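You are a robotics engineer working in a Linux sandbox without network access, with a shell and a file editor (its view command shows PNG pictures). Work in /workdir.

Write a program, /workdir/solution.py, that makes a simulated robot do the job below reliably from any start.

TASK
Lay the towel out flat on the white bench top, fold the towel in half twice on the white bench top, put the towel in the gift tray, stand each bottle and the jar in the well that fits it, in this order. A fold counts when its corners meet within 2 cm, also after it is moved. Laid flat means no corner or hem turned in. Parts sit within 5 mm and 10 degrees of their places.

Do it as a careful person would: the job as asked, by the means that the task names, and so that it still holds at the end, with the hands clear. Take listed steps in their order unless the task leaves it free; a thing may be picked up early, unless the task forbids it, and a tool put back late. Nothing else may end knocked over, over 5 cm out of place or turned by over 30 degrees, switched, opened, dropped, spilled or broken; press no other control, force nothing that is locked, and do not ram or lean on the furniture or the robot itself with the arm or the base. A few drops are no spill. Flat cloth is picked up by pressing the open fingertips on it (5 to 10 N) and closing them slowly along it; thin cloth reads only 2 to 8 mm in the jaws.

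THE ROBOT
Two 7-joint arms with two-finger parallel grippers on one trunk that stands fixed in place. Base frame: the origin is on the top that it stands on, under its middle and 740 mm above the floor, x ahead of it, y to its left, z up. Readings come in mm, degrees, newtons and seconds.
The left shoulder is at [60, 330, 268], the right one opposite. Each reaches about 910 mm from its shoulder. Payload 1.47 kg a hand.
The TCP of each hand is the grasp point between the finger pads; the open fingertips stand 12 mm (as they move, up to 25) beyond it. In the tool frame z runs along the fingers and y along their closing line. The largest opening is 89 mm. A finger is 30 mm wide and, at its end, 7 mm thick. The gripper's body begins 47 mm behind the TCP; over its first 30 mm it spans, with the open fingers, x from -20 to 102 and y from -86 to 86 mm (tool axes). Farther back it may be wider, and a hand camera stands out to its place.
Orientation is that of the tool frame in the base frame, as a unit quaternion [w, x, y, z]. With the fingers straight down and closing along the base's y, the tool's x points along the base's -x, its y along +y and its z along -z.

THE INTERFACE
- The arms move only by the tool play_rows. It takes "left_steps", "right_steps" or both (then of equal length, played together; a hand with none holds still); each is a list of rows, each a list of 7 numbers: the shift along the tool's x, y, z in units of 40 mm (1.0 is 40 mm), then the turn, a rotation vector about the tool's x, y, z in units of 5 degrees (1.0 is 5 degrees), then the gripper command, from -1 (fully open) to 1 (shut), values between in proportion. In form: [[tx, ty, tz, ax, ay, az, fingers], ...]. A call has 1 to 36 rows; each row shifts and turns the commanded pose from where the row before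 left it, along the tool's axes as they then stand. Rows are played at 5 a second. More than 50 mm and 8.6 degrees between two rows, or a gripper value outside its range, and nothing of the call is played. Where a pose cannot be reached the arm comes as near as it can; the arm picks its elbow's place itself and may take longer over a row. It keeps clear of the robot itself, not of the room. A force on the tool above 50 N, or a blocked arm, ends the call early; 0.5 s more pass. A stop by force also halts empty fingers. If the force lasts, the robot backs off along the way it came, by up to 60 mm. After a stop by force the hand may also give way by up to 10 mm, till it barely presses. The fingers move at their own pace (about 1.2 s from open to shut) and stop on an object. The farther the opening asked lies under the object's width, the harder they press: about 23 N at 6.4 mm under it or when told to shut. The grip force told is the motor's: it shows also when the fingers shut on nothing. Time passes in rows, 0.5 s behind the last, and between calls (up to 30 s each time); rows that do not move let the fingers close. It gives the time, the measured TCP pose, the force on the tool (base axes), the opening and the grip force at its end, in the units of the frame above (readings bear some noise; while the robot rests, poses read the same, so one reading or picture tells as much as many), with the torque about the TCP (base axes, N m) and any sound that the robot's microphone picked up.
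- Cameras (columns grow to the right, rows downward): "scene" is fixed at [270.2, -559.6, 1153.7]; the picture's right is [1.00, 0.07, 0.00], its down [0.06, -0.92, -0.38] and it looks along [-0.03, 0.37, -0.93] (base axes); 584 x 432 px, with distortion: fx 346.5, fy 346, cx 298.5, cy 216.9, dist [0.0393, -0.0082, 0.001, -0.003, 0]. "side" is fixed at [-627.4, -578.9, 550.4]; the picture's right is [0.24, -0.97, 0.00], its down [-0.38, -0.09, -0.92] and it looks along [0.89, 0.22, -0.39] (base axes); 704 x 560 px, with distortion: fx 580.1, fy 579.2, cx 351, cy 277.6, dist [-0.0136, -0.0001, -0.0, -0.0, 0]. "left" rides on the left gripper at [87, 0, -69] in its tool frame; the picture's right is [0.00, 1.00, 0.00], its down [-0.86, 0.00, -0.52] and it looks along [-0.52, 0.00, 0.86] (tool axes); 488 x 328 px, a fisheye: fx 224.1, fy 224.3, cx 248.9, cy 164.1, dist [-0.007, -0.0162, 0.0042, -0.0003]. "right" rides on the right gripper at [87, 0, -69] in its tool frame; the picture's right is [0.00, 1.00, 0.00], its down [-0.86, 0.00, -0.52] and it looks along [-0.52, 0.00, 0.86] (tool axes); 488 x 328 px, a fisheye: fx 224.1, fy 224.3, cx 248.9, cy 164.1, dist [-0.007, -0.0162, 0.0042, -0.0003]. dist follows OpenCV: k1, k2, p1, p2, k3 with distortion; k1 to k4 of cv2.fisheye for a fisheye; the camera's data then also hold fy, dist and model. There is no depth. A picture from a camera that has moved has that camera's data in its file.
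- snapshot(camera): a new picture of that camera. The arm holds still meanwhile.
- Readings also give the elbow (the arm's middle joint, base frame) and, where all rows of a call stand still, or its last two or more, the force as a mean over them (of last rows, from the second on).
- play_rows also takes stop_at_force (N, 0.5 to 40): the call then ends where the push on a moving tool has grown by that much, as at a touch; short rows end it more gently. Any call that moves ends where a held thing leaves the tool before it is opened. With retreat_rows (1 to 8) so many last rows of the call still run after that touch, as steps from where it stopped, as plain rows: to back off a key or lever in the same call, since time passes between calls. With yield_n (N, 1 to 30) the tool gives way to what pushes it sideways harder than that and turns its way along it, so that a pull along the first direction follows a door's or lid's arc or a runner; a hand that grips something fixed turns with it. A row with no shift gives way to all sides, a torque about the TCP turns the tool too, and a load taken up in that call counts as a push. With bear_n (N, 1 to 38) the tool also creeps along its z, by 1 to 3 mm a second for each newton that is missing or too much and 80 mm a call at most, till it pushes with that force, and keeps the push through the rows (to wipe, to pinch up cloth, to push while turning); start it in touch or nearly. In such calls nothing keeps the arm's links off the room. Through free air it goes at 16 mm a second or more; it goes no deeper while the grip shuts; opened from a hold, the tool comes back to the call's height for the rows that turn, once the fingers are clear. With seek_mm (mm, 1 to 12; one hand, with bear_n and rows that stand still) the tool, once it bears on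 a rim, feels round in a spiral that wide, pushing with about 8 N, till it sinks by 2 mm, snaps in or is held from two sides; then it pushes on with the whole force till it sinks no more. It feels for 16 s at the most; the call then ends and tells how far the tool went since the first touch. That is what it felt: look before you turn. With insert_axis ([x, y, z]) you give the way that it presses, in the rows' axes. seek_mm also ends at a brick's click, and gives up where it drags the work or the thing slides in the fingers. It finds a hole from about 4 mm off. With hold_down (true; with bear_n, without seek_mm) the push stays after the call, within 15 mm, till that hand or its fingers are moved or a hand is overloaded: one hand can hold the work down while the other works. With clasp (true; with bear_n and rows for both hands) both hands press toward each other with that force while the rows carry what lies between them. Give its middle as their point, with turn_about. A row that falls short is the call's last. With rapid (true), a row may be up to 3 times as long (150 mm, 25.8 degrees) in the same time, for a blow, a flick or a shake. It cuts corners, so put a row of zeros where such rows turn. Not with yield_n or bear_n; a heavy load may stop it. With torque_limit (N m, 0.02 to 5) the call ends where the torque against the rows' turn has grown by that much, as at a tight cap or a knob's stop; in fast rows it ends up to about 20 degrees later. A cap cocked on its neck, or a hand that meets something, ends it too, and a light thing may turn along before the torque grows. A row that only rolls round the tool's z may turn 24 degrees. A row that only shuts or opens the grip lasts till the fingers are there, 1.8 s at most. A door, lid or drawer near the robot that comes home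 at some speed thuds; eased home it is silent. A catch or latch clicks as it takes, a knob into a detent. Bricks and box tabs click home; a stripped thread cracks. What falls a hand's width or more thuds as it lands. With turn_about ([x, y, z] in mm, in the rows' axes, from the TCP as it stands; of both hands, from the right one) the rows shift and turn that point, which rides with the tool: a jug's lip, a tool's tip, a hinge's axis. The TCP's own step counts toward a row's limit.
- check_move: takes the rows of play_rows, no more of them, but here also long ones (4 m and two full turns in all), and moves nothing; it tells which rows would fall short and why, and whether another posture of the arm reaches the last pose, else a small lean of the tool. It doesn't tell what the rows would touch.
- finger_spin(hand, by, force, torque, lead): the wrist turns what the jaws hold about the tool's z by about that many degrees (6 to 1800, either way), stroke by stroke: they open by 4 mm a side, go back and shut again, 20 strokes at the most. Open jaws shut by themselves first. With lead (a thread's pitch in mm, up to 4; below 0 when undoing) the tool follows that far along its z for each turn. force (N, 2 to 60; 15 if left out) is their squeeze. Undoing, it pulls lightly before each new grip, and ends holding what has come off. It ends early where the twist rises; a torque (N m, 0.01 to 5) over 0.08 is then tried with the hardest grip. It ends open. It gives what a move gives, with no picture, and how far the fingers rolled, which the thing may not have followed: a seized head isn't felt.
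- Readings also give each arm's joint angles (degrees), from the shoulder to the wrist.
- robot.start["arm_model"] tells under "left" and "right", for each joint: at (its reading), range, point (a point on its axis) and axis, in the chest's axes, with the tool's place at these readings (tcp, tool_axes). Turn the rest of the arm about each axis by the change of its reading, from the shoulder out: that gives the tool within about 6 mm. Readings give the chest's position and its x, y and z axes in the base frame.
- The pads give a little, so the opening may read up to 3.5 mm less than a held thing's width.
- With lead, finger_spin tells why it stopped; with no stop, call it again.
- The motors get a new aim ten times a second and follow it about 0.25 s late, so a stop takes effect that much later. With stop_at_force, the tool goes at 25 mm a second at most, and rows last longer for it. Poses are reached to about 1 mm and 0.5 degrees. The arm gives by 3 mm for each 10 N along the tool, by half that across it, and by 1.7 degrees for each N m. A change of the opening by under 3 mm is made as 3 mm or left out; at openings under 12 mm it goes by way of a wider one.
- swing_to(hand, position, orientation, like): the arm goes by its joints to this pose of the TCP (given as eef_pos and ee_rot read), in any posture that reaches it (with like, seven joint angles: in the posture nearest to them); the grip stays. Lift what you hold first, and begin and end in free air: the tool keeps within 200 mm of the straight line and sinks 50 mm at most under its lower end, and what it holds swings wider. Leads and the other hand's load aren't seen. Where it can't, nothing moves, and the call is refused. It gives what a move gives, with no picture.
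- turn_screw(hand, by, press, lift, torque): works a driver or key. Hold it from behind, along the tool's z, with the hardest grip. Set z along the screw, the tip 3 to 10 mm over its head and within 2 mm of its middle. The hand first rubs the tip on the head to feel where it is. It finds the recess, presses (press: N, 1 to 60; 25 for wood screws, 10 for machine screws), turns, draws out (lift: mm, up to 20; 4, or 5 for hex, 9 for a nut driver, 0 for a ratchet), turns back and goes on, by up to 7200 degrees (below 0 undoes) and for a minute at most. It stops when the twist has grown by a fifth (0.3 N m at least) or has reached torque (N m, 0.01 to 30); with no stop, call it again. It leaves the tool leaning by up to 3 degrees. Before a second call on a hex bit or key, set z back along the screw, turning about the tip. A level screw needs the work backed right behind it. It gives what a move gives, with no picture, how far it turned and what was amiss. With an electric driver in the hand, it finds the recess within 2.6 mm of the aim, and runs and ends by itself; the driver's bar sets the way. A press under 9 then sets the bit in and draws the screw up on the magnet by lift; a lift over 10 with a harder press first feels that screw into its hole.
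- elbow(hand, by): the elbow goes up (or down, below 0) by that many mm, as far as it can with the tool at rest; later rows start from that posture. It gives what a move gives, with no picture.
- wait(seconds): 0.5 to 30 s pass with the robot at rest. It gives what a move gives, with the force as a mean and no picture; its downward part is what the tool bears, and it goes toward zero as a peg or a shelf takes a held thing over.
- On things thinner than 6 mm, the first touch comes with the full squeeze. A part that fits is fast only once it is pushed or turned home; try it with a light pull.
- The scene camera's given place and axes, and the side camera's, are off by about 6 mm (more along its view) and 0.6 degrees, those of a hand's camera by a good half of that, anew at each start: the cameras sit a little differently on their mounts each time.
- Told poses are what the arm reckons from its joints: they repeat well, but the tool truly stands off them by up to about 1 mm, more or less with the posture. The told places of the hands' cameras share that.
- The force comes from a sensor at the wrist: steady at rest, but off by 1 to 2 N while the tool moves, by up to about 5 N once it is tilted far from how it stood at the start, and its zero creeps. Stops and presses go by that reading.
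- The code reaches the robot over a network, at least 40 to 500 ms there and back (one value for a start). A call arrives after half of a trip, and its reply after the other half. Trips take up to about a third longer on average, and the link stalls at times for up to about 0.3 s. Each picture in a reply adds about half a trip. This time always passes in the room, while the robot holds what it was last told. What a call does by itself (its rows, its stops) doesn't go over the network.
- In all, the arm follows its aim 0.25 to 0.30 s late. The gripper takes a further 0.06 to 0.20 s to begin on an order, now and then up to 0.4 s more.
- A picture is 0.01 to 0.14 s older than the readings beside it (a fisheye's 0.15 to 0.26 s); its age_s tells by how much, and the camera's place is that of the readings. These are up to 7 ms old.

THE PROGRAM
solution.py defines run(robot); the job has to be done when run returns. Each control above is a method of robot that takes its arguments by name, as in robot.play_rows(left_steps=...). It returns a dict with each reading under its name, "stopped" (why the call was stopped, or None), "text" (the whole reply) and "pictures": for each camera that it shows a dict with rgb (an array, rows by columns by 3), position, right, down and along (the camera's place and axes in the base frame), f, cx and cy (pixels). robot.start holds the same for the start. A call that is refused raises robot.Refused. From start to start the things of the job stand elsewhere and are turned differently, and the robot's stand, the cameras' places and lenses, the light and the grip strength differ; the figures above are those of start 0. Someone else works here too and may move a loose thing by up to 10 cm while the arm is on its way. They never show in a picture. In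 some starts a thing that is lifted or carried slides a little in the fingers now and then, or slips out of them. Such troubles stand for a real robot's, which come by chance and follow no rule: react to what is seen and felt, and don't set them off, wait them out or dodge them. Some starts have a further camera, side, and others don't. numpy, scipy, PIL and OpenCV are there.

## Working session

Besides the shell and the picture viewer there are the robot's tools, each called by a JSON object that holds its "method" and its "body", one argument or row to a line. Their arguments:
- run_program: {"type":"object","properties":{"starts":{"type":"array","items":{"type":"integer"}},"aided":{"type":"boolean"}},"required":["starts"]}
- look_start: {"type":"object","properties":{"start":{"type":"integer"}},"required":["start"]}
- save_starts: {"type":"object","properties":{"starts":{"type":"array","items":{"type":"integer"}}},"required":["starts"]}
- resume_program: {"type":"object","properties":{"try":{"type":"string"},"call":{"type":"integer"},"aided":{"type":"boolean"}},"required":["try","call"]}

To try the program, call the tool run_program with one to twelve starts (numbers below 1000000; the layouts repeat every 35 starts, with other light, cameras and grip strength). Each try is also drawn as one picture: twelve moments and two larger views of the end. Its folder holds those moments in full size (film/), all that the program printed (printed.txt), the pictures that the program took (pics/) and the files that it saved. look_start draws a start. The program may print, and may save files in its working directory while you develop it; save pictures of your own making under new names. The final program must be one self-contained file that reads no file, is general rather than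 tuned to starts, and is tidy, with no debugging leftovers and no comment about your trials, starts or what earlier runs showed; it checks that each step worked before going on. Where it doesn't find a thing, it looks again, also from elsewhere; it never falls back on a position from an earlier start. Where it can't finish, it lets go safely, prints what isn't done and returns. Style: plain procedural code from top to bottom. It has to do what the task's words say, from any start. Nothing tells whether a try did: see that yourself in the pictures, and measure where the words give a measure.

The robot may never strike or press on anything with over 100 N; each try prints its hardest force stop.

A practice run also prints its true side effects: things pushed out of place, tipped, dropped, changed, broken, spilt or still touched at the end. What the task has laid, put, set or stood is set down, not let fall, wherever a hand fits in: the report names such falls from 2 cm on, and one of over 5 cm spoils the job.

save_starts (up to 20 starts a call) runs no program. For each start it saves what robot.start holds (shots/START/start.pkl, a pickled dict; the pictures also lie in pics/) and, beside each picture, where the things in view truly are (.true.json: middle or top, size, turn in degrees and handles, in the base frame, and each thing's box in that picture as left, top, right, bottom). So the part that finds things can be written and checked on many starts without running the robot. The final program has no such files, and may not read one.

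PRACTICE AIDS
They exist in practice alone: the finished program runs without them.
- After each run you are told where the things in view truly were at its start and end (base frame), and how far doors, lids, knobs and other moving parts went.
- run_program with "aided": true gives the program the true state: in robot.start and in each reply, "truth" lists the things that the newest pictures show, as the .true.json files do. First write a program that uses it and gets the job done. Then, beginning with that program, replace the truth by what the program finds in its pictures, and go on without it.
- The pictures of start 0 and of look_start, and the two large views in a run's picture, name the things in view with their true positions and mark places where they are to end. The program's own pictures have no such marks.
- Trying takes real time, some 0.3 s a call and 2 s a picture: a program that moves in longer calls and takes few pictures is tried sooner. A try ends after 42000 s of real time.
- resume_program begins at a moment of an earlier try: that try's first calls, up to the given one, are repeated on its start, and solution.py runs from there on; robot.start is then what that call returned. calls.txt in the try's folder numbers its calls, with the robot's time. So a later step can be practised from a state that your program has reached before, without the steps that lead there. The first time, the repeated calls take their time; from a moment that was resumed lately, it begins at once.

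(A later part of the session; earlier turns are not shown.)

```bash
cd /workdir && cat src/p5_flatten.py
```

```text
# ---------------------------------------------------------------- laying the towel flat

TOUCH_Z = 28.0      # height of the TCP when the shut fingertips rest on one layer of cloth
TIP_INSET = 16.0    # how far inside a corner the middle of the jaws is set
PINCH_GAP = 46.0


def bench_margin(points, nearer=0):
    """How far these points are inside the free part of the bench: left of the tray, away from the columns and the mast."""
    along, across = to_frame(known["bench"], points)
    posts = [(SHOULDER["left"][:2], 200), (SHOULDER["right"][:2], 200), (np.zeros(2), 150)]
    return min((BENCH_SIZE[0] / 2 - abs(along)).min(), (BENCH_SIZE[1] / 2 - abs(across)).min(),
               (to_frame(known["tray"], points)[1] - TRAY_SIDE).min(),
               *(np.linalg.norm(points - post, axis=-1).min() - room + nearer for post, room in posts))


def outline_of(frame, width, depth):
    """The corners of a cloth in a frame: far left, far right, near left, near right."""
    return to_base(frame, np.array([1, 1, -1, -1]) * depth / 2, np.array([1, -1, 1, -1]) * width / 2)


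def place_for(width, depth):
    """A frame for a cloth of this size, with room round it and each half within one hand's reach."""
    if (width, depth) not in known["places"]:
        best = (-np.inf, None)
        for x, y, angle in itertools.product(range(340, 501, 20), range(-100, 301, 20), range(-45, 46, 15)):
            frame = np.array([x, y, angle], float)
            corners = outline_of(frame, width, depth)
            margin = bench_margin(corners) - 20
            for hand, own in (("left", corners[0::2]), ("right", corners[1::2])):
                radii = np.linalg.norm(own - SHOULDER[hand][:2], axis=1)
                margin = min(margin, 690 - radii.max())
            margin = min(margin, BACK_WALL - 65 - to_frame(known["bench"], corners)[0].max())
            score = min(margin, 40) - 0.3 * abs(angle - known["bench"][2]) - 0.05 * np.hypot(x - 410, y)
            best = max(best, (score, frame), key=lambda entry: entry[0])
        known["places"][width, depth] = best[1]
    return known["places"][width, depth]


def pinch(grips, gap=PINCH_GAP, force=7):
    """Press the open fingertips on the cloth at these poses and close them slowly. True if each hand has cloth."""
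    travel({hand: at_height(p, 130) for hand, p in grips.items()}, {hand: gap for hand in grips}, 130)
    go({hand: [at_height(p, 60)] for hand, p in grips.items()})
    move({hand: [p] for hand, p in grips.items()}, step=14)
    openings = np.concatenate([np.full(4, gap), np.linspace(gap, 0, 10), np.zeros(2)])
    for _ in range(3):
        stopped = play({hand: np.tile(pose_of(hand), (len(openings), 1)) for hand in grips},
                       {hand: openings for hand in grips}, bear_n=force)
        if not let_slip(stopped):
            break
        openings = np.concatenate([np.linspace(max(gap_of(hand) for hand in grips), 0, 8), np.zeros(2)])
    go({hand: [at_height(pose_of(hand), pose_of(hand)[2] + 25)] for hand in grips})
    return holding(grips)


def holding(hands):
    return all(gap_of(hand) > 1.2 for hand in hands)


def let_go(hands, gap=PINCH_GAP):
    """Open the fingers where they are and lift them clear."""
    set_fingers({hand: gap for hand in hands}, 4)
    go({hand: [at_height(pose_of(hand), pose_of(hand)[2] + 30), at_height(pose_of(hand), 150)] for hand in hands})


def put_down(hands):
    """Lower whatever cloth the hands still have onto the bench and let it go."""
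    if any(holding([hand]) for hand in hands):
        go({hand: [at_height(pose_of(hand), 100)] for hand in hands})
        move({hand: [at_height(pose_of(hand), TOUCH_Z + 8)] for hand in hands}, step=12, stop_at_force=5)
    let_go(hands)


def tip_grips(hand, corner):
    """The two poses that take a corner with one finger on the bench before its tip and one on the cloth."""
    point = corner["tip"] + TIP_INSET * direction(corner["inward"])
    return [pose(point, TOUCH_Z + 5, unwound(hand, point, corner["inward"] + turn)) for turn in (90, -90)]


def grip_margin(hand, grip):
    over_tray = to_frame(known["tray"], grip)[1] - TRAY_SIDE - 30
    return min(way_margin({hand: [grip, at_height(grip, 130)]}), over_tray)


def slant(depth, lead):
    """(distance left to go, height) along the way down that draws a hanging cloth of this depth out on the bench.

    The way is longer by lead and flat where the cloth first touches down, which keeps its lower end from turning under.
    """
    low, left = TOUCH_Z + 5, min(lead, 0.45 * lead)
    return [(depth + 10 + lead, depth + 40), (depth + 10 + left, depth + 14), (depth - 40 + left, depth - 16),
            (0.65 * (depth + min(lead, 0)), low + 0.62 * depth), (25, low + 12), (0, low)]


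def drawing_way(hand, turn):
    """The worth of the best way down for a hand that draws the hanging towel out, its yaw turned so from the cloth."""
    if (hand, turn) not in known["places"]:
        plans, usual = [], place_for(540, 200)
        for slew, shift, end in itertools.product((0, -20, 20, -40), (0, -40, -80), (310, 270, 230, 190)):
            frame = np.array([*to_base(usual, shift, SIDE[hand] * (270 - end)), usual[2] + slew])
            for lead in (110, 55, 0, -60) if bench_margin(outline_of(frame, 540, 120)) > 0 else ():
                line = [(to_base(frame, 0, SIDE[hand] * (back - 270)), z) for back, z in slant(TOWEL_DIAGONAL + 10, lead)]
                way = [pose(point, z, unwound(hand, line[-1][0], frame[2] + 90 * SIDE[hand] + turn)) for point, z in line]
                margin = min(way_margin({hand: way}), bench_margin(line[0][0]) - 30)
                plans.append((10 * min(margin, 5) + lead / 2 - abs(end - 270) / 2 + shift / 4 - abs(slew), way))
                if margin > 5:
                    break
        known["places"][hand, turn] = max(plans, key=lambda plan: plan[0])
    return known["places"][hand, turn]


def plan_one_hand(corner):
    """The best way for one hand to hang the towel from this corner and draw it out across the bench."""
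    plans = []
    for hand in HANDS:
        for grip, turn in zip(tip_grips(hand, corner), (90, -90)):
            worth, down = drawing_way(hand, turn)
            way = [at_height(grip, 200), *down]
            margin = min(grip_margin(hand, grip), way_margin({hand: way}), bench_margin(down[0][:2]) - 30)
            plans.append((10 * min(margin, 5) + worth - abs(down[0][3] - grip[3]) / 10, margin, hand, grip, way))
    return max(plans, key=lambda plan: plan[0])[1:]


def spread_with_one_hand(hand, grip, way):
    """Hang the towel from one point and draw it out. Returns where it lies then, if it was held to the end."""
    if not pinch({hand: grip}):
        return let_go([hand])
    go({hand: way[:2]})
    shake = [at_height(way[1], way[1][2] - drop) for drop in (45, 90, 45, 0, 45, 90, 45, 0, 0, 0, 0)]
    go({hand: shake}, step=49)
    go({hand: way[2:]}, step=35)
    kept = holding([hand])
    let_go([hand])
    if kept:
        drawn = way[-1][:2] - way[1][:2]
        return {"centre": way[-1][:2] - 230 * unit(drawn), "axis": heading(drawn), "held": [way[-1][:2]], "span": 0}


def side_by_side(frame, along, span, z, yaws):
    """Poses of both hands, span apart across a frame."""
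    return {hand: pose(to_base(frame, along, SIDE[hand] * span / 2), z, frame[2] + yaws[hand]) for hand in HANDS}


def joined(steps):
    return {hand: [step[hand] for step in steps] for hand in steps[0]}


def laying_way(frame, span, depth, trail, yaws, lead):
    """Both hands come down at a slant, so that the hanging cloth is drawn out toward the side trail of them."""
    return joined([side_by_side(frame, trail * (back + 11 - depth / 2), span, z, yaws) for back, z in slant(depth, lead)])


def plan_laying(start, span, size, trail, yaws):
    """The frame and the way that lay a cloth of this size (width, depth), which hangs across the frame start."""
    best, usual = (-np.inf,), place_for(*size)
    for side, slew, shift, aside in itertools.product((trail, -trail), (0, -15), range(-100, 81, 20), (0, -40, 40)):
        frame = np.array([*to_base(usual, shift, aside), usual[2] + slew])
        corners = outline_of(frame, *size)
        place = 10 * min(bench_margin(corners, 45) - 15, 0) + min(bench_margin(corners), 25) / 2 \
            - np.hypot(shift, aside) / 4 + 2 * slew + 150 * (side == trail)
        for lead in 90, 60, 45, 30, 15, 0, -30, -60, -120:
            worth = place + np.interp(lead, (-120, 15, 60, 90), (-400, 0, 70, 85))
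            if worth > best[0]:
                way = laying_way(frame, span, size[1], side, yaws, lead)
                best = max(best, (worth + 40 * min(way_margin(way), 0), frame, way), key=lambda plan: plan[0])
    _, frame, way = best
    top = (way["left"][0] + way["right"][0]) / 2
    over = joined([side_by_side(step, 0, span, top[2], yaws) for step in np.linspace(start, [*top[:2], frame[2]], 5)[1:]])
    return frame, over, way


def aloft():
    """The frame across which two hands hold the towel up to pull it taut."""
    frame = place_for(TOWEL_LONG, TOWEL_SHORT)
    return np.array([*to_base(frame, -100, 0), frame[2]])


def plan_two_hands(a, b):
    """The best way for two hands to take these corners and hold them up side by side, or None."""
    frame, plans = place_for(TOWEL_LONG, TOWEL_SHORT), []
    for corners in ({"left": a, "right": b}, {"left": b, "right": a}):
        line = heading(corners["left"]["tip"] - corners["right"]["tip"])
        if abs(wrap(line - 90)) > 105:
            continue
        turn = wrap(frame[2] + 90 - line)
        leans = {hand: wrap(corners[hand]["inward"] - line - 90 - 90 * SIDE[hand]) for hand in HANDS}
        for pair in itertools.product(*(tip_grips(hand, corners[hand]) for hand in HANDS)):
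            grips = dict(zip(HANDS, pair))
            span = np.linalg.norm(pair[0][:2] - pair[1][:2])
            middle = (pair[0][:2] + pair[1][:2]) / 2
            yaws = {hand: grips[hand][3] + turn - frame[2] + np.clip(leans[hand], -45, 45) - leans[hand]
                    for hand in HANDS}
            steps = []
            for part in (0.25, 0.5, 0.75, 1):
                here = np.array([*(middle + part * (aloft()[:2] - middle)), line - 90 + part * turn])
                steps.append(side_by_side(here, 0, span - 10, 30 + 460 * min(1, 0.15 + part), yaws))
                for hand in HANDS:
                    steps[-1][hand][3] = grips[hand][3] + part * (frame[2] + yaws[hand] - grips[hand][3])
            lift, taut = joined(steps), side_by_side(aloft(), 0, 420, 490, yaws)
            laid = max(way_margin(laying_way(frame, 410, TOWEL_SHORT, trail, yaws, 0)) for trail in (1, -1))
            margin = min(way_margin({hand: [grips[hand], *lift[hand], taut[hand]] for hand in HANDS}), laid + 60,
                         *(grip_margin(hand, grips[hand]) for hand in HANDS))
            trail = 1 if leans["left"] > leans["right"] else -1
            plans.append((min(margin, 25) + min(laid, 25) - abs(turn) / 20, margin, grips, lift, yaws, trail))
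    best = max(plans, key=lambda plan: plan[0], default=None)
    return best[2:] if best and best[1] > 0 else None


def pull_taut(frame, z, yaws):
    """Move the hands apart until the cloth between them is taut. Returns how far apart they are then."""
    def tension():
        return (force_on("right") - force_on("left"))[:2] @ direction(frame[2] + 90) / 2

    known["reading"] = known["robot"].wait(seconds=0.5)
    slack = tension()
    for _ in range(4):
        stopped = move(joined([side_by_side(frame, 0, 505, z, yaws)]), step=10, stop_at_force=2.0)
        known["reading"] = known["robot"].wait(seconds=0.5)
        if not stopped or not holding(HANDS) or tension() - slack > 0.7:
            break
    span = np.linalg.norm(pose_of("left")[:2] - pose_of("right")[:2])
    return span - 4 - 4 * max(tension() - slack, 0)


def spread_with_two_hands(grips, lift, yaws, trail):
    """Hang the towel taut between two points and lay it down. Returns where it lies, if it was held to the end."""
    if not pinch(grips):
        return put_down(HANDS)
    go(lift)
    span = pull_taut(aloft(), lift["left"][-1][2], yaws) if holding(HANDS) else 0
    if not holding(HANDS):
        return put_down(HANDS)
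    size = (TOWEL_SHORT, TOWEL_LONG) if span < 320 else (TOWEL_LONG, TOWEL_SHORT) if span < 440 else (TOWEL_DIAGONAL, 225)
    frame, over, way = plan_laying(aloft(), span, size, trail, yaws)
    if min(way_margin(over), way_margin(way)) < -5:
        return put_down(HANDS)
    go({hand: over[hand] + way[hand][:1] * 5 for hand in HANDS}, step=30)
    go(way, step=30)
    kept = holding(HANDS)
    let_go(HANDS)
    if kept:
        return {"centre": frame[:2], "axis": frame[2] + (90 if span > 320 else 0),
                "held": [way[hand][-1][:2] for hand in HANDS], "span": span}


def edge_between(a, b):
    """'long' or 'short' if two corners look like the ends of that edge of the towel, else None."""
    gap = b["tip"] - a["tip"]
    length = np.linalg.norm(gap)
    aims = [max((way @ unit(gap) * sign, run) for run, way in corner["edges"]) for corner, sign in ((a, 1), (b, -1))]
    aligned = [cosine > 0.96 for cosine, _ in aims]
    seen = sum(run for cosine, run in aims if cosine > 0.96)
    if all(aligned) or seen > 0.55 * length:
        if TOWEL_SHORT + 35 < length < TOWEL_LONG + 25:
            return "long"
        if abs(length - TOWEL_SHORT) < 35:
            return "short"
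    return None


def ranked_pairs(corners, last):
    """Pairs of corners, the most promising first."""
    pairs = []
    for a, b in itertools.combinations(corners, 2):
        edge = edge_between(a, b)
        length = np.linalg.norm(a["tip"] - b["tip"])
        worth = {"long": 3.0, "short": 1.2, None: 0.2 if length > TOWEL_LONG + 25 else 0.5 + length / 600}[edge]
        if last and last["span"] and (a["held"] and b["held"] or edge == "short" and last["span"] < 320):
            worth *= 0.05
        elif last and last["span"] > TOWEL_LONG and not a["held"] and not b["held"]:
            worth *= 0.2
        pairs.append((worth * a["trust"] * b["trust"], a, b))
    return sorted(pairs, key=lambda pair: -pair[0])


def flat_corners(towel):
    """The four corners, in order round the outline, if the towel lies flat with nothing turned in; else None."""
    corners = [corner for corner in corners_of(towel) if abs(corner["angle"] - 90) < 25]
    if len(corners) != 4 or not towel["whole"]:
        return None
    tips = np.array([corner["tip"] for corner in corners])
    sides = np.linalg.norm(np.roll(tips, -1, 0) - tips, axis=1)
    wanted = np.roll([TOWEL_LONG, TOWEL_SHORT] * 2, int(sides[0] < sides[1]))
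    shape = tips.astype(np.float32)
    astray = max(abs(cv2.pointPolygonTest(shape, tuple(point), True)) for point in towel["outline"][::5])
    flat = abs(sides / wanted - 1).max() < 0.05 and astray < 12 and towel["area"] > 0.95 * TOWEL_LONG * TOWEL_SHORT
    return corners if flat else None


def off_the_rim(point):
    """How far a point, in the bay or outside the tray, is from the tray's rim and its block of wells."""
    along, across = to_frame(known["tray"], point)
    inside = min(BAY_END - BAY_ALONG - abs(along - BAY_ALONG), RIM_INSIDE - abs(across))
    return max(inside, abs(along) - TRAY_SHAPE[0] / 2, abs(across) - TRAY_SIDE)


def fetch(towel, attempt):
    """Lift a towel whose corners cannot be taken, as in the tray, by any part and heap it on the free bench."""
    outline, goal = towel["outline"], place_for(TOWEL_LONG, TOWEL_SHORT)
    inside = towel["centre"] + np.concatenate([part * (outline[::40] - towel["centre"]) for part in (0.3, 0.6, 0.85)])
    options = []
    for hand, point in itertools.product(HANDS, inside):
        grip = pose(point, TOUCH_Z + 15, bearing(hand, point) + wrap(37 * attempt) / 3)
        heap = to_base(goal, -40, 100 * SIDE[hand])
        way = [at_height(grip, 420), pose(heap, 420, grip[3]), pose(heap, 90, grip[3])]
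        margin = min(way_margin({hand: [grip, *way]}), off_the_rim(point) - 40)
        options.append((min(margin, 20) - np.linalg.norm(point - towel["centre"]) / 20, margin, hand, grip, way))
    _, margin, hand, grip, way = max(options, key=lambda option: option[0])
    if margin < -15:
        raise Trouble("no part of the towel is within reach")
    if pinch({hand: grip}, 56):
        go({hand: way}, step=35)
    let_go([hand])


def spread_once(towel, last, attempt):
    """Take the best two corners, or else the best one, and spread the towel from them."""
    corners = corners_of(towel)
    for corner in corners:
        corner["held"] = bool(last) and any(np.linalg.norm(corner["tip"] - p) < 50 for p in last["held"])
        corner["trust"] = max(corner["likeness"], 0.35 * (corner["held"] and corner["angle"] < 135))
    for worth, a, b in ranked_pairs(corners, last)[:6]:
        plan = plan_two_hands(a, b) if worth > 0.06 else None
        if plan:
            return spread_with_two_hands(*plan)
    for corner in corners:
        corner["worth"] = corner["likeness"] * (0.3 if corner["held"] else 1) + (150 - corner["angle"]) / 600
    middle = {"tip": towel["centre"], "inward": 37.0 * attempt, "worth": 0}
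    for corner in sorted(corners + [middle], key=lambda c: -c["worth"]):
        margin, *plan = plan_one_hand(corner)
        if margin > 0:
            return spread_with_one_hand(*plan)
    return fetch(towel, attempt)


def lay_flat():
    """Spread the towel until it lies flat where both hands can fold it. Returns the plan for that fold."""
    last = None
    for attempt in range(14):
        towel = look_at_towel(last["centre"], last["axis"]) if last else look_at_towel()
        if flat_corners(towel) and plan_first_fold(towel["outline"]):
            outline = measure_towel(towel)
            plan = None if outline is None else plan_first_fold(outline)
            if plan:
                return plan
            last = None
        else:
            last = spread_once(towel, last, attempt)
    raise Trouble("the towel would not lie flat")
```

```bash
cd /workdir && cat src/p6_fold.py src/p7_packet.py
```

```text
# ---------------------------------------------------------------- the first fold
# The towel is lifted by its long middle line and laid down as a strip, open side toward the robot. The strip's right
# end comes to lean against the tray's rim, where it can be taken by its faces for the second fold.

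CREASE_INSET = 20.0     # how far inside the cloth's edge a hand takes the crease
TILT = 35.0
SKEW = 8.0              # the turn of the jaws at the pinch, which keeps the far right corner from arching
OVERHANG = 19.0         # how far beyond the rim's inner face the strip's end is held when it is let go


def measure_towel(towel):
    """A towel's outline, corrected by a view from the opposite side, which cancels the camera's offset on its mount."""
    yaws = [pose_of(towel["hand"])[3] + 180 + turn for turn in (0, 20, -20)]
    pic = look_down(towel["centre"], towel["picture"]["position"][2], yaws, [towel["hand"]])[1]
    other = towel_in(pic, towel["centre"])
    if other is None or np.linalg.norm(other["centre"] - towel["centre"]) > 25:
        return None
    return towel["outline"] + ((other["centre"] - towel["centre"]) / 2 if other["whole"] else 0)


def middle_line(outline):
    """The frame and the length of the line that joins the middles of the towel's short edges."""
    axis, ends = long_axis(outline), []
    for end in (1, -1):
        corners = [outline[(outline @ (end * direction(axis) + direction(axis + side))).argmax()] for side in (90, -90)]
        ends.append(outline[np.linalg.norm(outline - np.mean(corners, axis=0), axis=1).argmin()])
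    return np.array([*np.mean(ends, axis=0), heading(ends[0] - ends[1]) - 90]), np.linalg.norm(ends[0] - ends[1])


def on_crease(frame, along, z, hold, tilt=0.0):
    """Poses of both hands on a line across a frame: wrists splayed apart, fingers tilted toward the far side."""
    poses = side_by_side(frame, along - 25 * np.sin(np.radians(tilt)), hold["span"], z, hold["yaws"])
    for hand in HANDS:
        sense = np.sin(np.radians(hold["yaws"][hand]))
        poses[hand][4:] = -hold["splay"] * SIDE[hand] * sense, -tilt * sense
        poses[hand][:2] += SIDE[hand] * 25 * np.sin(np.radians(hold["splay"])) * direction(frame[2] + 90)
    return poses


def drawn_back(p, distance, upward=0.0):
    """A pose moved back along its fingers, and along its closing line toward the upper finger."""
    axes = tool_axes(p[3:])
    return np.array([*(p[:3] - distance * axes[:, 2] + upward * np.sign(axes[2, 1]) * axes[:, 1]), *p[3:]])


def crease_holds(frame, span):
    """The ways in which two hands can take the ends of the line across a frame's middle."""
    for flip, splay, *cameras in itertools.product((0, 180), (0, 8, 16, -8, -16), (90, -90), (-90, 90)):
        turned = np.array([*frame[:2], wrap(frame[2] + flip)])
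        if abs(turned[2]) < 115:
            yaws = {hand: unwound(hand, to_base(turned, 0, SIDE[hand] * span / 2), turned[2] + yaw) - turned[2]
                    for hand, yaw in zip(HANDS, cameras)}
            yield {"frame": turned, "span": span, "splay": splay, "yaws": yaws}


def folding_way(hold, target):
    """Lift the crease until both halves hang, carry it to the target, lay the halves down together and draw back.

    The hems first sweep the bench almost level, which turns them all the same way. The hands' tilt takes up the
    length by which the upper half would otherwise overhang the lower. The right hand stays higher by the rim.
    """
    half = TOWEL_SHORT / 2
    steps = ((half + 50, half + 54, 10), (half + 50, half + 34, 24), (half - 30, half - 14, 24), (25, 48, 24),
             (0, TOUCH_Z + 7, 24))
    down = []
    for back, z, higher in steps:
        down.append(on_crease(target, half / 2 - back - 20, z, hold, -TILT))
        down[-1]["right"][2] += higher
    clear = {hand: drawn_back(p, 50, 10) for hand, p in down[-1].items()}
    return joined([on_crease(hold["frame"], 0, half + 65, hold), *down, clear, on_crease(target, half / 2, 160, hold)])


def plan_first_fold(outline):
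    """The hold and the way that fold a flat towel onto the rim, or None if the hands cannot do it from there."""
    frame, length = middle_line(outline)
    tray, plans = known["tray"], []
    for hold in crease_holds(frame, length - 2 * CREASE_INSET):
        taking = way_margin(joined([on_crease(hold["frame"], 0, z, hold) for z in (TOUCH_Z, 130)]))
        for along in range(-60, 61, 15) if taking > 0 else ():
            target = np.array([*to_base(tray, along, RIM_INSIDE - OVERHANG + length / 2), tray[2]])
            way = folding_way(hold, target)
            margin = min(taking, way_margin(way))
            plans.append((min(margin, 20) - abs(hold["splay"]) / 3 - abs(along + 30) / 15, margin, hold, way))
    best = max(plans, key=lambda plan: plan[0], default=None)
    return best[2:] if best and best[1] > 0 else None


def open_over_lower_finger(hands, gap):
    """Open tilted hands so that the lower finger stays where it is."""
    parts = np.array([0.3, 0.6, 1, 1, 1])
    play({hand: np.array([drawn_back(pose_of(hand), 0, part * (gap - gap_of(hand)) / 2) for part in parts]) for hand in hands},
         {hand: gap_of(hand) + parts * (gap - gap_of(hand)) for hand in hands})


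def look_from_right(point, height, z):
    """The towel's outline at the height z, seen by the right hand from above a point, as (along, across) the tray."""
    pic = look_down(point, height, [known["tray"][2]], ["right"])[1]
    if to_frame(known["tray"], point)[1] < 150 and not tray_unmoved(pic):
        look_at_tray()
    towel = towel_in(pic, point, 450, z)
    return np.empty((0, 2)) if towel is None else np.column_stack(to_frame(known["tray"], towel["outline"]))


def strip_is_even(outline):
    """Whether an outline, in the tray's frame, is that of a towel whose long edges lie on each other."""
    if not len(outline) or abs(np.ptp(outline[:, 1]) - TOWEL_LONG) > 35:
        return False
    stations = outline[:, 1].max() - np.arange(20, 300, 20)
    widths = [np.ptp(outline[abs(outline[:, 1] - station) < 3, 0]) for station in stations]
    return TOWEL_SHORT / 2 - 12 < min(widths) and max(widths) < TOWEL_SHORT / 2 + 11


def fold_first(hold, way):
    """Fold the flat towel into a strip. Returns how far along the tray it lies, or None if it came out wrong."""
    grips = on_crease(hold["frame"], 0, TOUCH_Z + 6, hold)
    if not pinch({hand: grip + [0, 0, 0, SKEW, 0, 0] for hand, grip in grips.items()}, 50):
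        return put_down(HANDS)
    go({hand: way[hand][:2] + way[hand][2:3] * 4 for hand in HANDS}, step=28)
    go({hand: way[hand][3:6] for hand in HANDS}, step=48)
    open_over_lower_finger(HANDS, 24)
    go({hand: way[hand][6:] for hand in HANDS}, step=25)
    middle = (way["left"][-1][:2] + way["right"][-1][:2]) / 2 - TOWEL_SHORT / 4 * direction(known["tray"][2])
    outline = look_from_right(middle, 400, 6.0)
    return outline[:, 0].mean() if strip_is_even(outline) else None
# ---------------------------------------------------------------- the second fold

LEAD = (-2.0, 8.0)      # how far the upper half is laid beyond the lower, as the bend and the tray's rim draw it back
END_HELD = (67.0, -17.0)    # where the fingertips hold the strip's end, from its open corner
GATHER_GAP = 80.0
TIPS_BEYOND = 15.5      # how far the fingertips stand beyond the TCP at that opening


def in_tray(along, across, turn):
    return np.array([*to_base(known["tray"], along, across), known["tray"][2] + turn])


def jaws_at(along, across, z, tilt=0.0):
    """The right hand's pose with its shut fingertips at a point in the tray's frame, tilted to point to the right."""
    tray, lean = known["tray"], np.radians(tilt)
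    return pose(to_base(tray, along, across + 25 * np.sin(lean)), z + 25 * np.cos(lean), tray[2], 0, -tilt)


def press_and_slide(frames, z):
    """Rest the right hand's open fingertips lightly on the cloth, at the height z, and slide it through these frames."""
    way = [pose(frame, z + TIPS_BEYOND, frame[2]) for frame in frames]
    way = [p + [0, 0, 0, unwound("right", way[-1], way[-1][3]) - way[-1][3], 0, 0] for p in way]
    travel({"right": at_height(way[0], 130)}, {"right": GATHER_GAP}, 130)
    go({"right": [at_height(way[0], way[0][2] + 25)]})
    go({"right": way[:1] + way + way[-1:] * 2 + [at_height(way[-1], way[-1][2] + 20)]}, step=8)
    go({"right": [at_height(way[-1], 150)]})


def end_on_rim(along):
    """Slide the strip until its end stands up against the rim. Returns how far along the tray its middle is, or None."""
    for _ in range(5):
        outline = look_from_right(to_base(known["tray"], along + 30, RIM_INSIDE - 10), 320, TRAY_HEIGHT + 10)
        sides = outline[abs(outline[:, 1] - RIM_INSIDE - 40) < 10, 0]
        if not len(sides) or np.ptp(sides) < 100:
            return None
        along = (sides.min() + sides.max()) / 2 + 1.5
        overhang = RIM_INSIDE - np.median(outline[(abs(outline[:, 0] - along) < 20) & (outline[:, 1] < 200), 1])
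        if overhang < 13:
            return along if overhang > -12 else None
        press_and_slide([in_tray(along, 300 + shift, 90) for shift in (0, overhang - 11)], 9)
    return None


def take_end(along):
    """Close the fingers on the strip's upright end, just above the rim. True if both layers are held."""
    grip = jaws_at(along, TRAY_SIDE + 1, TRAY_HEIGHT + 3)
    travel({"right": at_height(grip, 130)}, {"right": 64}, 130)
    go({"right": [grip]}, step=20)
    play({"right": np.tile(grip, (16, 1))}, {"right": np.concatenate([np.linspace(64, 0, 11), np.zeros(5)])})
    if gap_of("right") > 3.8:
        return True
    let_go(["right"])
    return False


def landing_way(along, across, tilt):
    """The way down that lays the strip's held end at a point in the tray's frame, and the way out from under it."""
    down = [jaws_at(along, across - back, z, tilt + more) for back, z, more in
            ((190, 205, 30), (100, 125, 20), (45, 70, 10), (15, 38, 0), (0, 24, 0))]
    out = [drawn_back(down[-1], 20, -2), drawn_back(down[-1], 45, -2)]
    return down, out + [jaws_at(along, across, 130)]


def plan_landing(along, far_end):
    """How near to the tray the strip's far end has to be drawn for the hand to reach it, and the hand's tilt there."""
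    options = [(across, tilt) for across in np.arange(far_end, 345, -15) for tilt in (40, 30, 20)]
    return max(options, key=lambda option: 20 * min(way_margin({"right": sum(landing_way(along, *option), [])}), 12)
               + option[0] + 6 * option[1])


def fold_second(along):
    """Turn the strip's right end over onto its left end. Returns the packet's rough middle, or None if that failed."""
    for _ in range(3):
        along = end_on_rim(along)
        if along is None:
            return None
        if take_end(along):
            break
    else:
        return None
    far_end, tilt = plan_landing(along, RIM_INSIDE + TOWEL_LONG - 30)
    lift = [jaws_at(along, RIM_INSIDE + 15, 70), jaws_at(along, min(RIM_INSIDE + 50, far_end - 300), 125)]
    go({"right": lift + [jaws_at(along, far_end - back, 205) for back in (315, 264, 230, 230)]}, step=25)
    towel = towel_in(picture("right"), to_base(known["tray"], along, far_end - 60), 200, 6.0)
    if towel is None or not holding(["right"]):
        return put_down(["right"])
    outline = np.column_stack(to_frame(known["tray"], towel["outline"]))
    outline = outline[outline[:, 1] > outline[:, 1].max() - 40]
    tip = outline[(outline @ [-1, 1]).argmax()] + END_HELD + LEAD
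    down, out = landing_way(*tip, tilt)
    go({"right": down[:2]}, step=25)
    go({"right": down[2:]}, step=15)
    open_over_lower_finger(["right"], 20)
    go({"right": out[:2]}, step=12)
    go({"right": out[2:]}, step=30)
    return to_base(known["tray"], tip[0], tip[1] - TOWEL_LONG / 4)


# ---------------------------------------------------------------- putting the towel in the tray
# The layers of a packet shift if it hangs. So it is drawn low over the rim by its closed corner, with all its free
# edges trailing, and is then turned in the bay. A packet's frame points to its hems; its open side is on the left.

GATHER_INSET = 44.0     # how far from both creases the packet is gathered
BULGE = (2.8, 1.3)      # how far the creases' bulge moves the middle of a packet's outline from the cloth's own middle
PACKET_TOP = 22.0       # the height to which the fingertips press the packet in the tray


def look_at_packet(point, toward, z, slack=13):
    """The frame of the twice folded towel near a point, or None if its outline is not a packet's, within a slack.

    The frame points to the end that lies in the direction toward.
    """
    for _ in range(3):
        pic = look_down(point, 330, [toward + turn for turn in (90, -90)], ["right"])[1]
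        towel = towel_in(pic, point, 330, z)
        if towel is None or towel["whole"] and np.linalg.norm(towel["centre"] - point) < 40:
            break
        point = towel["centre"]
    if towel is None:
        return None
    if to_frame(known["tray"], point)[1] < TRAY_SIDE and not tray_unmoved(pic):
        look_at_tray()
    centre, sides, _ = cv2.minAreaRect(towel["outline"].astype(np.float32))
    neat = abs(np.sort(sides) - [TOWEL_SHORT / 2 + 5, TOWEL_LONG / 2]).max() < slack and towel["area"] > 0.7 * np.prod(sides)
    return np.array([*centre, toward + wrap(2 * (long_axis(towel["outline"]) - toward)) / 2]) if neat else None


def gather(grip):
    """Press the open fingertips on several layers of cloth and close them slowly. True if all layers are held."""
    travel({"right": at_height(grip, 130)}, {"right": GATHER_GAP}, 130)
    go({"right": [at_height(grip, 60)]})
    move({"right": [grip]}, step=10)
    openings = np.concatenate([np.full(4, GATHER_GAP), np.linspace(GATHER_GAP, 0, 14), np.zeros(2)])
    play({"right": np.tile(pose_of("right"), (len(openings), 1))}, {"right": openings}, bear_n=7)
    return gap_of("right") > 11


def smooth_out():
    """Spread the fingers again, pressing lightly, which flattens what they gathered, and lift them."""
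    openings = np.concatenate([np.zeros(3), np.linspace(gap_of("right"), GATHER_GAP - 4, 12), np.full(2, GATHER_GAP - 4)])
    play({"right": np.tile(pose_of("right"), (len(openings), 1))}, {"right": openings}, bear_n=5)
    go({"right": [at_height(pose_of("right"), 150)]}, step=20)


def draw_into_tray(packet):
    """Draw the packet over the rim until it lies aslant in the bay. True if it was held to the end."""
    point = to_base(packet, GATHER_INSET - TOWEL_LONG / 4, GATHER_INSET - TOWEL_SHORT / 4 - 2)
    if not gather(pose(point, 36, unwound("right", point, packet[2] - 135))):
        smooth_out()
        return False
    held, goal = pose_of("right"), to_base(known["tray"], -48, -30)
    run, turn = np.linalg.norm(goal - held[:2]), unwound("right", goal, heading(goal - held[:2]) + 20) - held[3]
    steps = (run - 27, 35, 0.15), (run - 67, 50, 0.4), (92, 50, 0.85), (17, 30, 1), (0, 10, 1)
    go({"right": [pose(goal + left * unit(held[:2] - goal), held[2] + lift, held[3] + part * turn)
                  for left, lift, part in steps]}, step=15)
    kept = gap_of("right") > 8
    smooth_out()
    return kept


def turn_in_tray():
    """Turn the packet until its hems face the wells and slide it to the bay's middle. Returns its frame, or None."""
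    packet = look_at_packet(in_tray(BAY_ALONG, 35, 0)[:2], known["tray"][2] + 55, PACKET_TOP + 8, 30)
    if packet is None:
        return None
    goal = in_tray(BAY_ALONG - BULGE[0], -BULGE[1], 0)
    press_and_slide([packet - [0, 0, 90], goal - [0, 0, 93]], PACKET_TOP)
    for _ in range(4):
        packet = look_at_packet(goal[:2], goal[2], PACKET_TOP, 18)
        if packet is None or np.linalg.norm(packet[:2] - goal[:2]) < 2 and abs(packet[2] - goal[2]) < 4:
            break
        press_and_slide([packet, goal], PACKET_TOP)
    return packet


def stagger_in(pic, packet, z):
    """How far the top layer's corner lies inside the corner of a packet's outline, as a picture shows its two hems."""
    towel, insets = towel_in(pic, to_base(packet, TOWEL_LONG / 4, TOWEL_SHORT / 4), 110, z), []
    if towel is None:
        return np.inf
    outline, light = np.column_stack(to_frame(packet, towel["outline"])), np.log(balanced(pic).sum(-1) + 0.1)
    corner, depths = outline[outline.sum(1).argmax()], np.arange(0, 45, 0.5)
    for k, inward in enumerate(-np.eye(2)):
        hem = outline[(abs(corner[1 - k] - outline[:, 1 - k] - 35) < 17) & (abs(corner[k] - outline[:, k]) < 25)]
        if len(hem) < 10:
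            return np.inf
        lines = hem[:, None] + depths[:, None] * inward
        profile = sample(pic, light, to_base(packet, lines[..., 0], lines[..., 1]), z).mean(0)
        step = gaussian_filter1d(np.gradient(profile) - median_filter(np.gradient(profile), 25), 2)
        insets.append(depths[(step > 0.01) & (step == maximum_filter1d(step, 9))].max(initial=0))
    return np.hypot(*insets)


def corners_meet(packet, z):
    """Whether a packet's layers end together at its open corner, seen from close above it."""
    corner = to_base(packet, TOWEL_LONG / 4, TOWEL_SHORT / 4)
    return stagger_in(look_down(corner, 210, [packet[2] + turn for turn in (135, -45)], ["right"])[1], packet, z) < 20


def pack_towel():
    """Lay the towel flat, fold it twice and put it in the tray. True if every step came out right."""
    along = fold_first(*lay_flat())
    point = None if along is None else fold_second(along)
    for _ in range(3):
        packet = None if point is None else look_at_packet(point, known["tray"][2] + 90, 15.0)
        if packet is None or not corners_meet(packet, 22.0):
            return False
        if draw_into_tray(packet):
            packet = turn_in_tray()
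            return packet is not None and corners_meet(packet, 27.0)
    return False
```

```bash
cd /workdir && cat dev/hooks.py dev/drop.py dev/mk.sh dev/res.sh; cat tools/stag2.py tools/centre2.py tools/batch.sh tools/sub.py tools/common.py
```

```text
# ---- practice-only logging
import pickle, builtins, time as _time
np.set_printoptions(suppress=True,linewidth=220,precision=1)
LOG=open('log.txt','w'); OBS=[]; T0=_time.time(); JL=open('joints.txt','w')
def log(*a): builtins.print(*a,file=LOG,flush=True)
def truth(name,r=None):
    for t in (r or known['last']).get('truth',[]):
        if t['name']==name: return t
def brief(h): return '%s %s gap %.1f/%.0fN F%s'%(h[0],np.round(pose_of(h)[:4]).astype(int).tolist(),gap_of(h),known['reading'][h+'_finger_force'],np.round(force_on(h)).astype(int).tolist())
def now(): return '[c%d %.0fs]'%(known.get('calls',0),known['reading']['time'])
class Counted:
    def __init__(s,r): s.r=r; s.start=r.start; s.Refused=r.Refused
    def __getattr__(s,n):
        f=getattr(s.r,n)
        def g(**k):
            known['calls']=known.get('calls',0)+1; out=f(**k); known['last']=out if n not in ('swing_to','elbow') else known.get('last',out)
            if 'right_joint angles' in out: builtins.print(known['calls'],n[:5],'%.0fs'%out['time'],'real %.0f'%(_time.time()-T0),*[(h[0],np.int32(out[h+'_eef_pos']).tolist(),np.int32(out[h+'_joint angles']).tolist()) for h in HANDS],'wall',[int(min(999,wall_distance(out[h+'_elbow']))) for h in HANDS],file=JL,flush=True)
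            if out.get('stopped') and 'as much as was asked' not in out['stopped']: log('   STOP',now(),out['stopped'][:150])
            if 'short' in out['text'] and n!='check_move': log('   SHORT',now(),[l for l in out['text'].split('\n') if 'short' in l][0][:200])
            return out
        return g
def record(cam,name,tag,**more):
    OBS.append(dict(cam=cam,truth=truth('towel'),all=known['last'].get('truth'),tag=tag,name=name,call=known.get('calls',0),poses={h:pose_of(h) for h in HANDS},**more))
    with open('obs.pkl','ab') as f: pickle.dump(OBS[-1],f)
def tw():
    t=truth('towel'); return t and (np.int32(t['own_corners']).tolist(),t['lies_open'],t['top_z'])
def wrap_fn(name,after):
    if name not in globals(): return
    f=globals()[name]
    def g(*a,**k):
        out=f(*a,**k); after(out,*a,**k); return out
    globals()[name]=g
def _look(out,*a,**k):
    record(out['picture'],'hand','top',centre=out['centre'])
    log(now(),'#%d look'%(len(OBS)-1),'area %.2f'%(out['area']/TOWEL_LONG/TOWEL_SHORT),out['whole'],tw())
wrap_fn('look_at_towel',_look)
def _pinch(out,grips,*a,**k):
    log(now(),' pinch',out,*[brief(h) for h in grips])
    with open('grips.pkl','ab') as f: pickle.dump((len(OBS)-1,grips),f)
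wrap_fn('pinch',_pinch)
wrap_fn('pull_taut',lambda out,*a,**k: log(now(),' span %.0f'%out,*[brief(h) for h in HANDS]))
def _lg(hands,*a,**k):
    log(now(),' let_go',*[brief(h) for h in hands]); return _let_go(hands,*a,**k)
_let_go=let_go; let_go=_lg
def shot(c,tag):
    cam=picture(c); record(cam,c,tag); log(now(),'#%d'%(len(OBS)-1),tag,tw()); return cam
def begin_aided(robot):
    robot=Counted(robot); r=robot.start
    known.update(robot=robot,reading=r,last=r,gap={h:(r[h+'_finger_gap'] if r[h+'_finger_gap']>15 else 0) for h in HANDS},places={},mount={})
    b=truth('white bench top'); known['bench']=np.array([*b['top'][:2],b['yaw']+90])
    known['tray']=np.array([*to_base(known['bench'],40,-350),b['yaw']+90])
def begin_plain(robot):
    robot=Counted(robot); r=robot.start
    known.update(robot=robot,reading=r,last=r,gap={h:(r[h+'_finger_gap'] if r[h+'_finger_gap']>15 else 0) for h in HANDS},places={},mount={},containers={})
TN={"shampoo bottle":'small shampoo bottle',"conditioner bottle":'round conditioner bottle',"jar":'small mask jar'}
def tpos(name):
    t=truth(TN.get(name,name)); return t and (t['centre'],t['yaw'],t['tilt'])
def f1(v): return None if v is None else np.round(np.asarray(v,float),1).tolist()
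wrap_fn('look_at_tray',lambda out,*a,**k: log(now(),'tray',f1(known['tray']),tpos('gift tray')))
wrap_fn('calibrate_right_camera',lambda out,*a,**k: log(now(),'mount',np.round(known['mount']['right'],2).tolist(),f1(out[:,:2])))
wrap_fn('look_at_container',lambda out,name,*a,**k: (record(lastpic(),'right','cont',what=name),log(now(),'look',name,out and (f1(out['frame']),out['floor'],out['lying']),tpos(name))))
wrap_fn('take_container',lambda out,name,*a,**k: log(now(),'take',name,out and (f1(out['grip']),f1(out['width']),out['seat'],'m',f1(out['margin']),'ahead',f1(out['ahead'])),brief('right')))
wrap_fn('seat_container',lambda out,name,*a,**k: log(now(),'seat',name,brief('right')))
wrap_fn('set_aside',lambda out,name,plan: log(now(),'ASIDE',name,f1(plan['spare']),tpos(name)))
wrap_fn('draw_from_tray',lambda out,name: log(now(),'DRAW',name,tpos(name)))
wrap_fn('look_at_well',lambda out,name,*a,**k: log(now(),'well',name,f1(out),f1(well_of(name)),tpos(name)))
wrap_fn('reachable',lambda out,*a,**k: out or log(now(),'NOT reachable',known['last']['text'][:300].replace('\n',' ')))
_set_fingers=set_fingers
def set_fingers(gaps,rows=3):
    if known.get('verbose'): log(now(),'  fingers',*[brief(h) for h in gaps],'z %.1f'%pose_of('right')[2])
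    return _set_fingers(gaps,rows)
def guarded(f):
    try: f()
    except Exception:
        import traceback; log(now(),traceback.format_exc()[-900:])
def tcorners():
    t=truth('towel')
    if not t: return None
    c=np.array(t['own_corners']); al,ac=to_frame(known['tray'],c); return np.round(np.column_stack([al,ac,c[:,2]])).astype(int).tolist()
def tspread():
    t=truth('towel')
    if not t: return None
    c=np.array(t['own_corners'])[:,:2]; return round(np.linalg.norm(c[:,None]-c,axis=-1).max())
def _even(out,o):
    if len(o):
        w=[np.ptp(o[abs(o[:,1]-s)<3,0]) for s in o[:,1].max()-np.arange(20,300,20) if (abs(o[:,1]-s)<3).any()]
        log(now(),'strip',out,'len %.0f w %.0f..%.0f'%(np.ptp(o[:,1]),min(w),max(w)),tcorners())
wrap_fn('strip_is_even',_even)
wrap_fn('look_from_right',lambda out,point,*a: record(lastpic(),'hand','top',centre=np.array(point)))
wrap_fn('plan_first_fold',lambda out,*a: log(now(),'plan1',out and (f1(out[0]['frame']),f1(list(out[0]['yaws'].values())),out[0]['splay'],f1(to_frame(known['tray'],out[1]['right'][-1]))),tcorners()))
wrap_fn('end_on_rim',lambda out,*a: log(now(),'end',f1(out),f1(known['tray']),tcorners()))
wrap_fn('press_and_slide',lambda out,a,*r: log(now(),' slide',f1(a[-1]-a[0]),tcorners(),tspread()))
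wrap_fn('take_end',lambda out,*a: log(now(),'take_end',out,brief('right'),tcorners()))
wrap_fn('plan_landing',lambda out,*a: log(now(),'landing',f1(out)))
wrap_fn('fold_second',lambda out,*a: log(now(),'FOLD2',tcorners(),tspread()))
wrap_fn('gather',lambda out,*a: log(now(),'gather',out,brief('right'),tcorners(),tspread()))
wrap_fn('draw_into_tray',lambda out,*a: log(now(),'CARRY',out,tcorners(),tspread()))
def _packet(out,point,toward,z,*a):
    pic=lastpic(); record(pic,'hand','top',centre=np.array(point)); t=towel_in(pic,point,330,z); tt=truth('towel')
    if t: r=cv2.minAreaRect(t['outline'].astype(np.float32)); log(now(),'packet',out is not None,f1(to_frame(known['tray'],t['centre'])),f1(sorted(r[1])),'fill %.2f'%(t['area']/np.prod(r[1])),None if out is None else f1(out[2]),'true',tt and f1(to_frame(known['tray'],np.array(tt['centre']))),tspread())
wrap_fn('look_at_packet',_packet)
def lastpic(): return known['pic']
wrap_fn('picture',lambda out,*a: known.update(pic=out))
wrap_fn('survey',lambda out: open('known.txt','w').write(repr(dict(tray=known['tray'].tolist(),bench=known['bench'].tolist(),mount=known['mount']['right'].tolist(),wells={k:[float(x) for x in v] for k,v in known['wells'].items()}))))
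wrap_fn('tray_unmoved',lambda out,pic: out or log(now(),'TRAY MOVED?'))
def restore(robot,K):
    begin_plain(robot); known.update(tray=np.array(K['tray']),bench=np.array(K['bench']),mount={'right':np.array(K['mount'])},wells=K['wells']); open('known.txt','w').write(repr(K))
def _stag(out,pic,packet,z):
    record(lastpic(),'right','corner',packet=packet,z=z,tray=known['tray']); log(now(),'#%d stagger'%(len(OBS)-1),f1(out),prel(packet))
def prel(packet):
    t=truth('towel')
    if not t: return None
    c=np.array(t['own_corners']); c=c[np.argsort(c[:,2])]; a,b=to_frame(packet,c); return [[round(a[k]-a[0]),round(b[k]-b[0]),round(c[k,2])] for k in range(4)],tspread()
wrap_fn('stagger_in',_stag)
wrap_fn('pack_towel',lambda out: log(now(),'PACK',out,tspread()))
wrap_fn('fetch',lambda out,*a: log(now(),'fetch'))
wrap_fn('clear_hands',lambda out: log(now(),'clear_hands'))
_see=see_through
def see_through(step,tries):
    def logged():
        try: return step()
        except Exception:
            import traceback; log(now(),traceback.format_exc()[-700:]); raise
    return _see(logged,min(tries,known.get('tries',TRIES)))
TRIES=1
_run=run
def run(robot):
    robot=Counted(robot)
    guarded(lambda: _run(robot))
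wrap_fn('unwind',lambda out,h: abs(known['reading'][h+'_joint angles'][2])>=30 and log(now(),'STILL WOUND',h,known['reading'][h+'_joint angles']))

wrap_fn('landing_way',lambda out,*a: sys._getframe(2).f_code.co_name=='fold_second' and (record(lastpic(),'hand','top',centre=to_base(known['tray'],a[0],a[1]-60)),log(now(),'aim',f1(a),tcorners())))
import sys
def pack_towel():
    look_at_tray()
    for name in reversed(CONTAINERS): find_container(name)
    rng=np.random.default_rng(int(abs(known['tray'][1])))
    for k,name in enumerate(CONTAINERS):
        if not find_container(name): continue
        plans=plans_for(name)
        plan=plans and take_container(name,plans)
        if not plan: continue
        p=pose_of('right'); side=-1 if k!=2 else 1
        q=pose(to_base(known['tray'],(70,-40,0)[k],(-185,-180,300)[k]),p[2]-(0,10,0)[k],0)
        q[3]=unwound('right',q,known['tray'][2]+rng.uniform(-25,25)+(60,0,0)[k]); travel({'right':q},height=p[2])
        go({'right':[q+[0,0,0,0,(-20,-20,-45)[k],0]]}); set_fingers({'right':70},2)
        known['reading']=known['robot'].wait(seconds=2); find_container(name)
    log('---- dropped'); known['containers']={}
    return True
TRIES=2
#!/bin/bash
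cd /workdir; python3 - "$@" <<'P'
import sys,ast
s='\n\n\n'.join(open(f).read().strip('\n') for f in sys.argv[1:])+'\n'
ast.parse(s); open('solution.py','w').write(s)
P
#!/bin/bash
# res.sh rundir 'python statements' [extra dev files]
cd /workdir; r=$1; s=$2; shift 2
{ echo "def job():"; echo "$s" | sed 's/^/    /'; echo "def run(robot):"; echo "    restore(robot,$(cat runs/$r/known.txt)); guarded(job)"; } > /tmp/var.py
dev/mk.sh src/p*.py dev/hooks.py dev/f0.py "$@" /tmp/var.py
exec(open('/workdir/tools/common.py').read())
def new(pic, packet, z):
    towel, top = towel_in(pic, to_base(packet, TOWEL_LONG / 4, TOWEL_SHORT / 4), 110, z), []
    outline, light = np.column_stack(to_frame(packet, towel["outline"])), np.log(balanced(pic).sum(-1) + 0.1)
    corner, depths = outline[outline.sum(1).argmax()], np.arange(0, 45, 0.5)
    for k, inward in enumerate(-np.eye(2)):
        hem = outline[(abs(corner[1 - k] - outline[:, 1 - k] - W0) < W1) & (abs(corner[k] - outline[:, k]) < 25)]
        lines = hem[:, None] + depths[:, None] * inward
        profile = sample(pic, light, to_base(packet, lines[..., 0], lines[..., 1]), z).mean(0)
        step = gaussian_filter1d(np.gradient(profile) - median_filter(np.gradient(profile), 25), 2)
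        top.append(hem[:,k].mean()-depths[(step > 0.01) & (step == maximum_filter1d(step, 9))].max(initial=0))
    tips=np.array([top,*(outline[(outline@direction(a)).argmax()] for a in (20,45,70))])
    return np.linalg.norm(tips[:,None]-tips,axis=-1).max(),tips
ims=[];R=[]
for d in sys.argv[1:]:
    for o in load(d):
        if o['tag']=='corner' and o['truth'] and 'packet' in o:
            pic,P,z=o['cam'],o['packet'],o['z']; c=np.array(o['truth']['own_corners']); c=c[np.argsort(c[:,2])]; true=np.linalg.norm(c[:,None,:2]-c[:,:2],axis=-1).max()
            old=stagger_in(pic,P,z); W0,W1=35,17; n1,tips=new(pic,P,z); W0,W1=28,12; n2,tips=new(pic,P,z); R.append((true,old,n1,n2))
            C=np.column_stack(to_frame(P,c)); m=C.mean(0)-12; g=grid(m,40,0.4); im=np.clip(sample(pic,balanced(pic),to_base(P,g[...,0],g[...,1]),z)*260,0,255).astype(np.uint8)[:200,:200].copy()
            for k,q in enumerate(C): cv2.circle(im,tuple(np.int32((q-m+40)/0.4).tolist()),2,(255,255,0) if k==3 else (0,255,255),-1)
            for k,q in enumerate(tips): cv2.drawMarker(im,tuple(np.int32((q-m+40)/0.4).tolist()),(0,0,0) if k else (0,0,255),0,7)
            cv2.putText(im,'%s t%.0f %.0f %.0f %.0f'%(d[5:].replace('start',''),*R[-1]),(2,12),0,0.42,(255,255,255),1); ims.append(im)
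R=np.array(R); print((R[:,1:]-R[:,:1]).mean(0),(R[:,1:]-R[:,:1]).std(0)); sheet(ims,8)
exec(open('/workdir/tools/common.py').read())
import os
E=[]
for d in sys.argv[1:]:
    if not os.path.exists(d+'/known.txt'): continue
    K=eval(open(d+'/known.txt').read()); known.update(tray=np.array(K['tray']),wells=K['wells'])
    for o in load(d):
        if o['tag']=='top' and o['truth'] and o['truth']['lies_open']<0.31 and abs(o['cam']['position'][2]-330)<9 and abs(to_frame(known['tray'],np.array(o['truth']['centre']))[1])<12:
            g=[t for t in o['all'] if t['name']=='gift tray']
            if not g: continue
            T=np.array([*g[0]['centre'][:2],g[0]['yaw']+90]); true=np.array(to_frame(T,np.array(o['truth']['centre']))); pic=o['cam']
            t=towel_in(pic,T[:2],330,22.); c=np.array(cv2.minAreaRect(t['outline'].astype(np.float32))[0])
            F,share,gr=fit_rim(pic,tint(pic,'wood'),TRAY_SHAPE,known['tray'],TRAY_HEIGHT,0,(10,3))
            e=[np.array(to_frame(f,p))-true for f in (T,F) for p in (c,t['centre'])]; E.append(np.ravel(e))
            print(d[5:],o['call'],'yaw %4.0f'%wrap(o['poses']['right'][3]-T[2]),'tray err',np.array(to_frame(T,F)),'abs',*e[:2],'rel',*e[2:],'true',true)
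E=np.array(E); E=np.hstack([E,(E[:,:2]+E[:,2:4])/2,(E[:,4:6]+E[:,6:8])/2]); print(E.mean(0)); print(E.std(0))
#!/bin/bash
# batch.sh NNN: short logs of a batch
cd /workdir; for d in runs/$1_*; do echo "== $d  spreads $(grep -c 'look area' $d/log.txt)"; D=$d W=${W:-170} tools/last.sh | grep -vE " (pinch True|let_go|tray|mount|plan1|gather True|landing|clear_hands|span|look area|packet True|end [-0-9]|take jar|take sham|take cond)" ; done; R=260 python3 tools/obsview.py view/a.png 14 140 top,corner runs/$1_*
def sub(f,a,b):
    import glob
    f=glob.glob('/workdir/src/'+f+'*')[0] if '/' not in f else f
    s=open(f).read(); assert s.count(a)>=1,(f,a); open(f,'w').write(s.replace(a,b))
def between(f,a,b,new):
    import glob
    f=glob.glob('/workdir/src/'+f+'*')[0] if '/' not in f else f
    s=open(f).read(); i=s.index(a); j=s.index(b,i) if b else len(s); open(f,'w').write(s[:i]+new+s[j:])
import pickle,glob,sys,ast,numpy as np
exec('\n'.join(open(f).read() for f in sorted(glob.glob('/workdir/src/p*.py'))))
np.set_printoptions(suppress=True,precision=1,linewidth=200)
def load(d):
    try: f=open(d+'/obs.pkl','rb')
    except OSError: return
    while True:
        try: o=pickle.load(f)
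        except Exception: break
        if isinstance(o,list): yield from o
        else: yield o
def sheet(ims,cols,out='view/a.png'):
    h,w=ims[0].shape[:2]; S=np.zeros((h*((len(ims)+cols-1)//cols),w*cols,3),np.uint8)
    for k,im in enumerate(ims): S[h*(k//cols):h*(k//cols+1),w*(k%cols):w*(k%cols+1)]=im
    cv2.imwrite(out,S[...,::-1])
```

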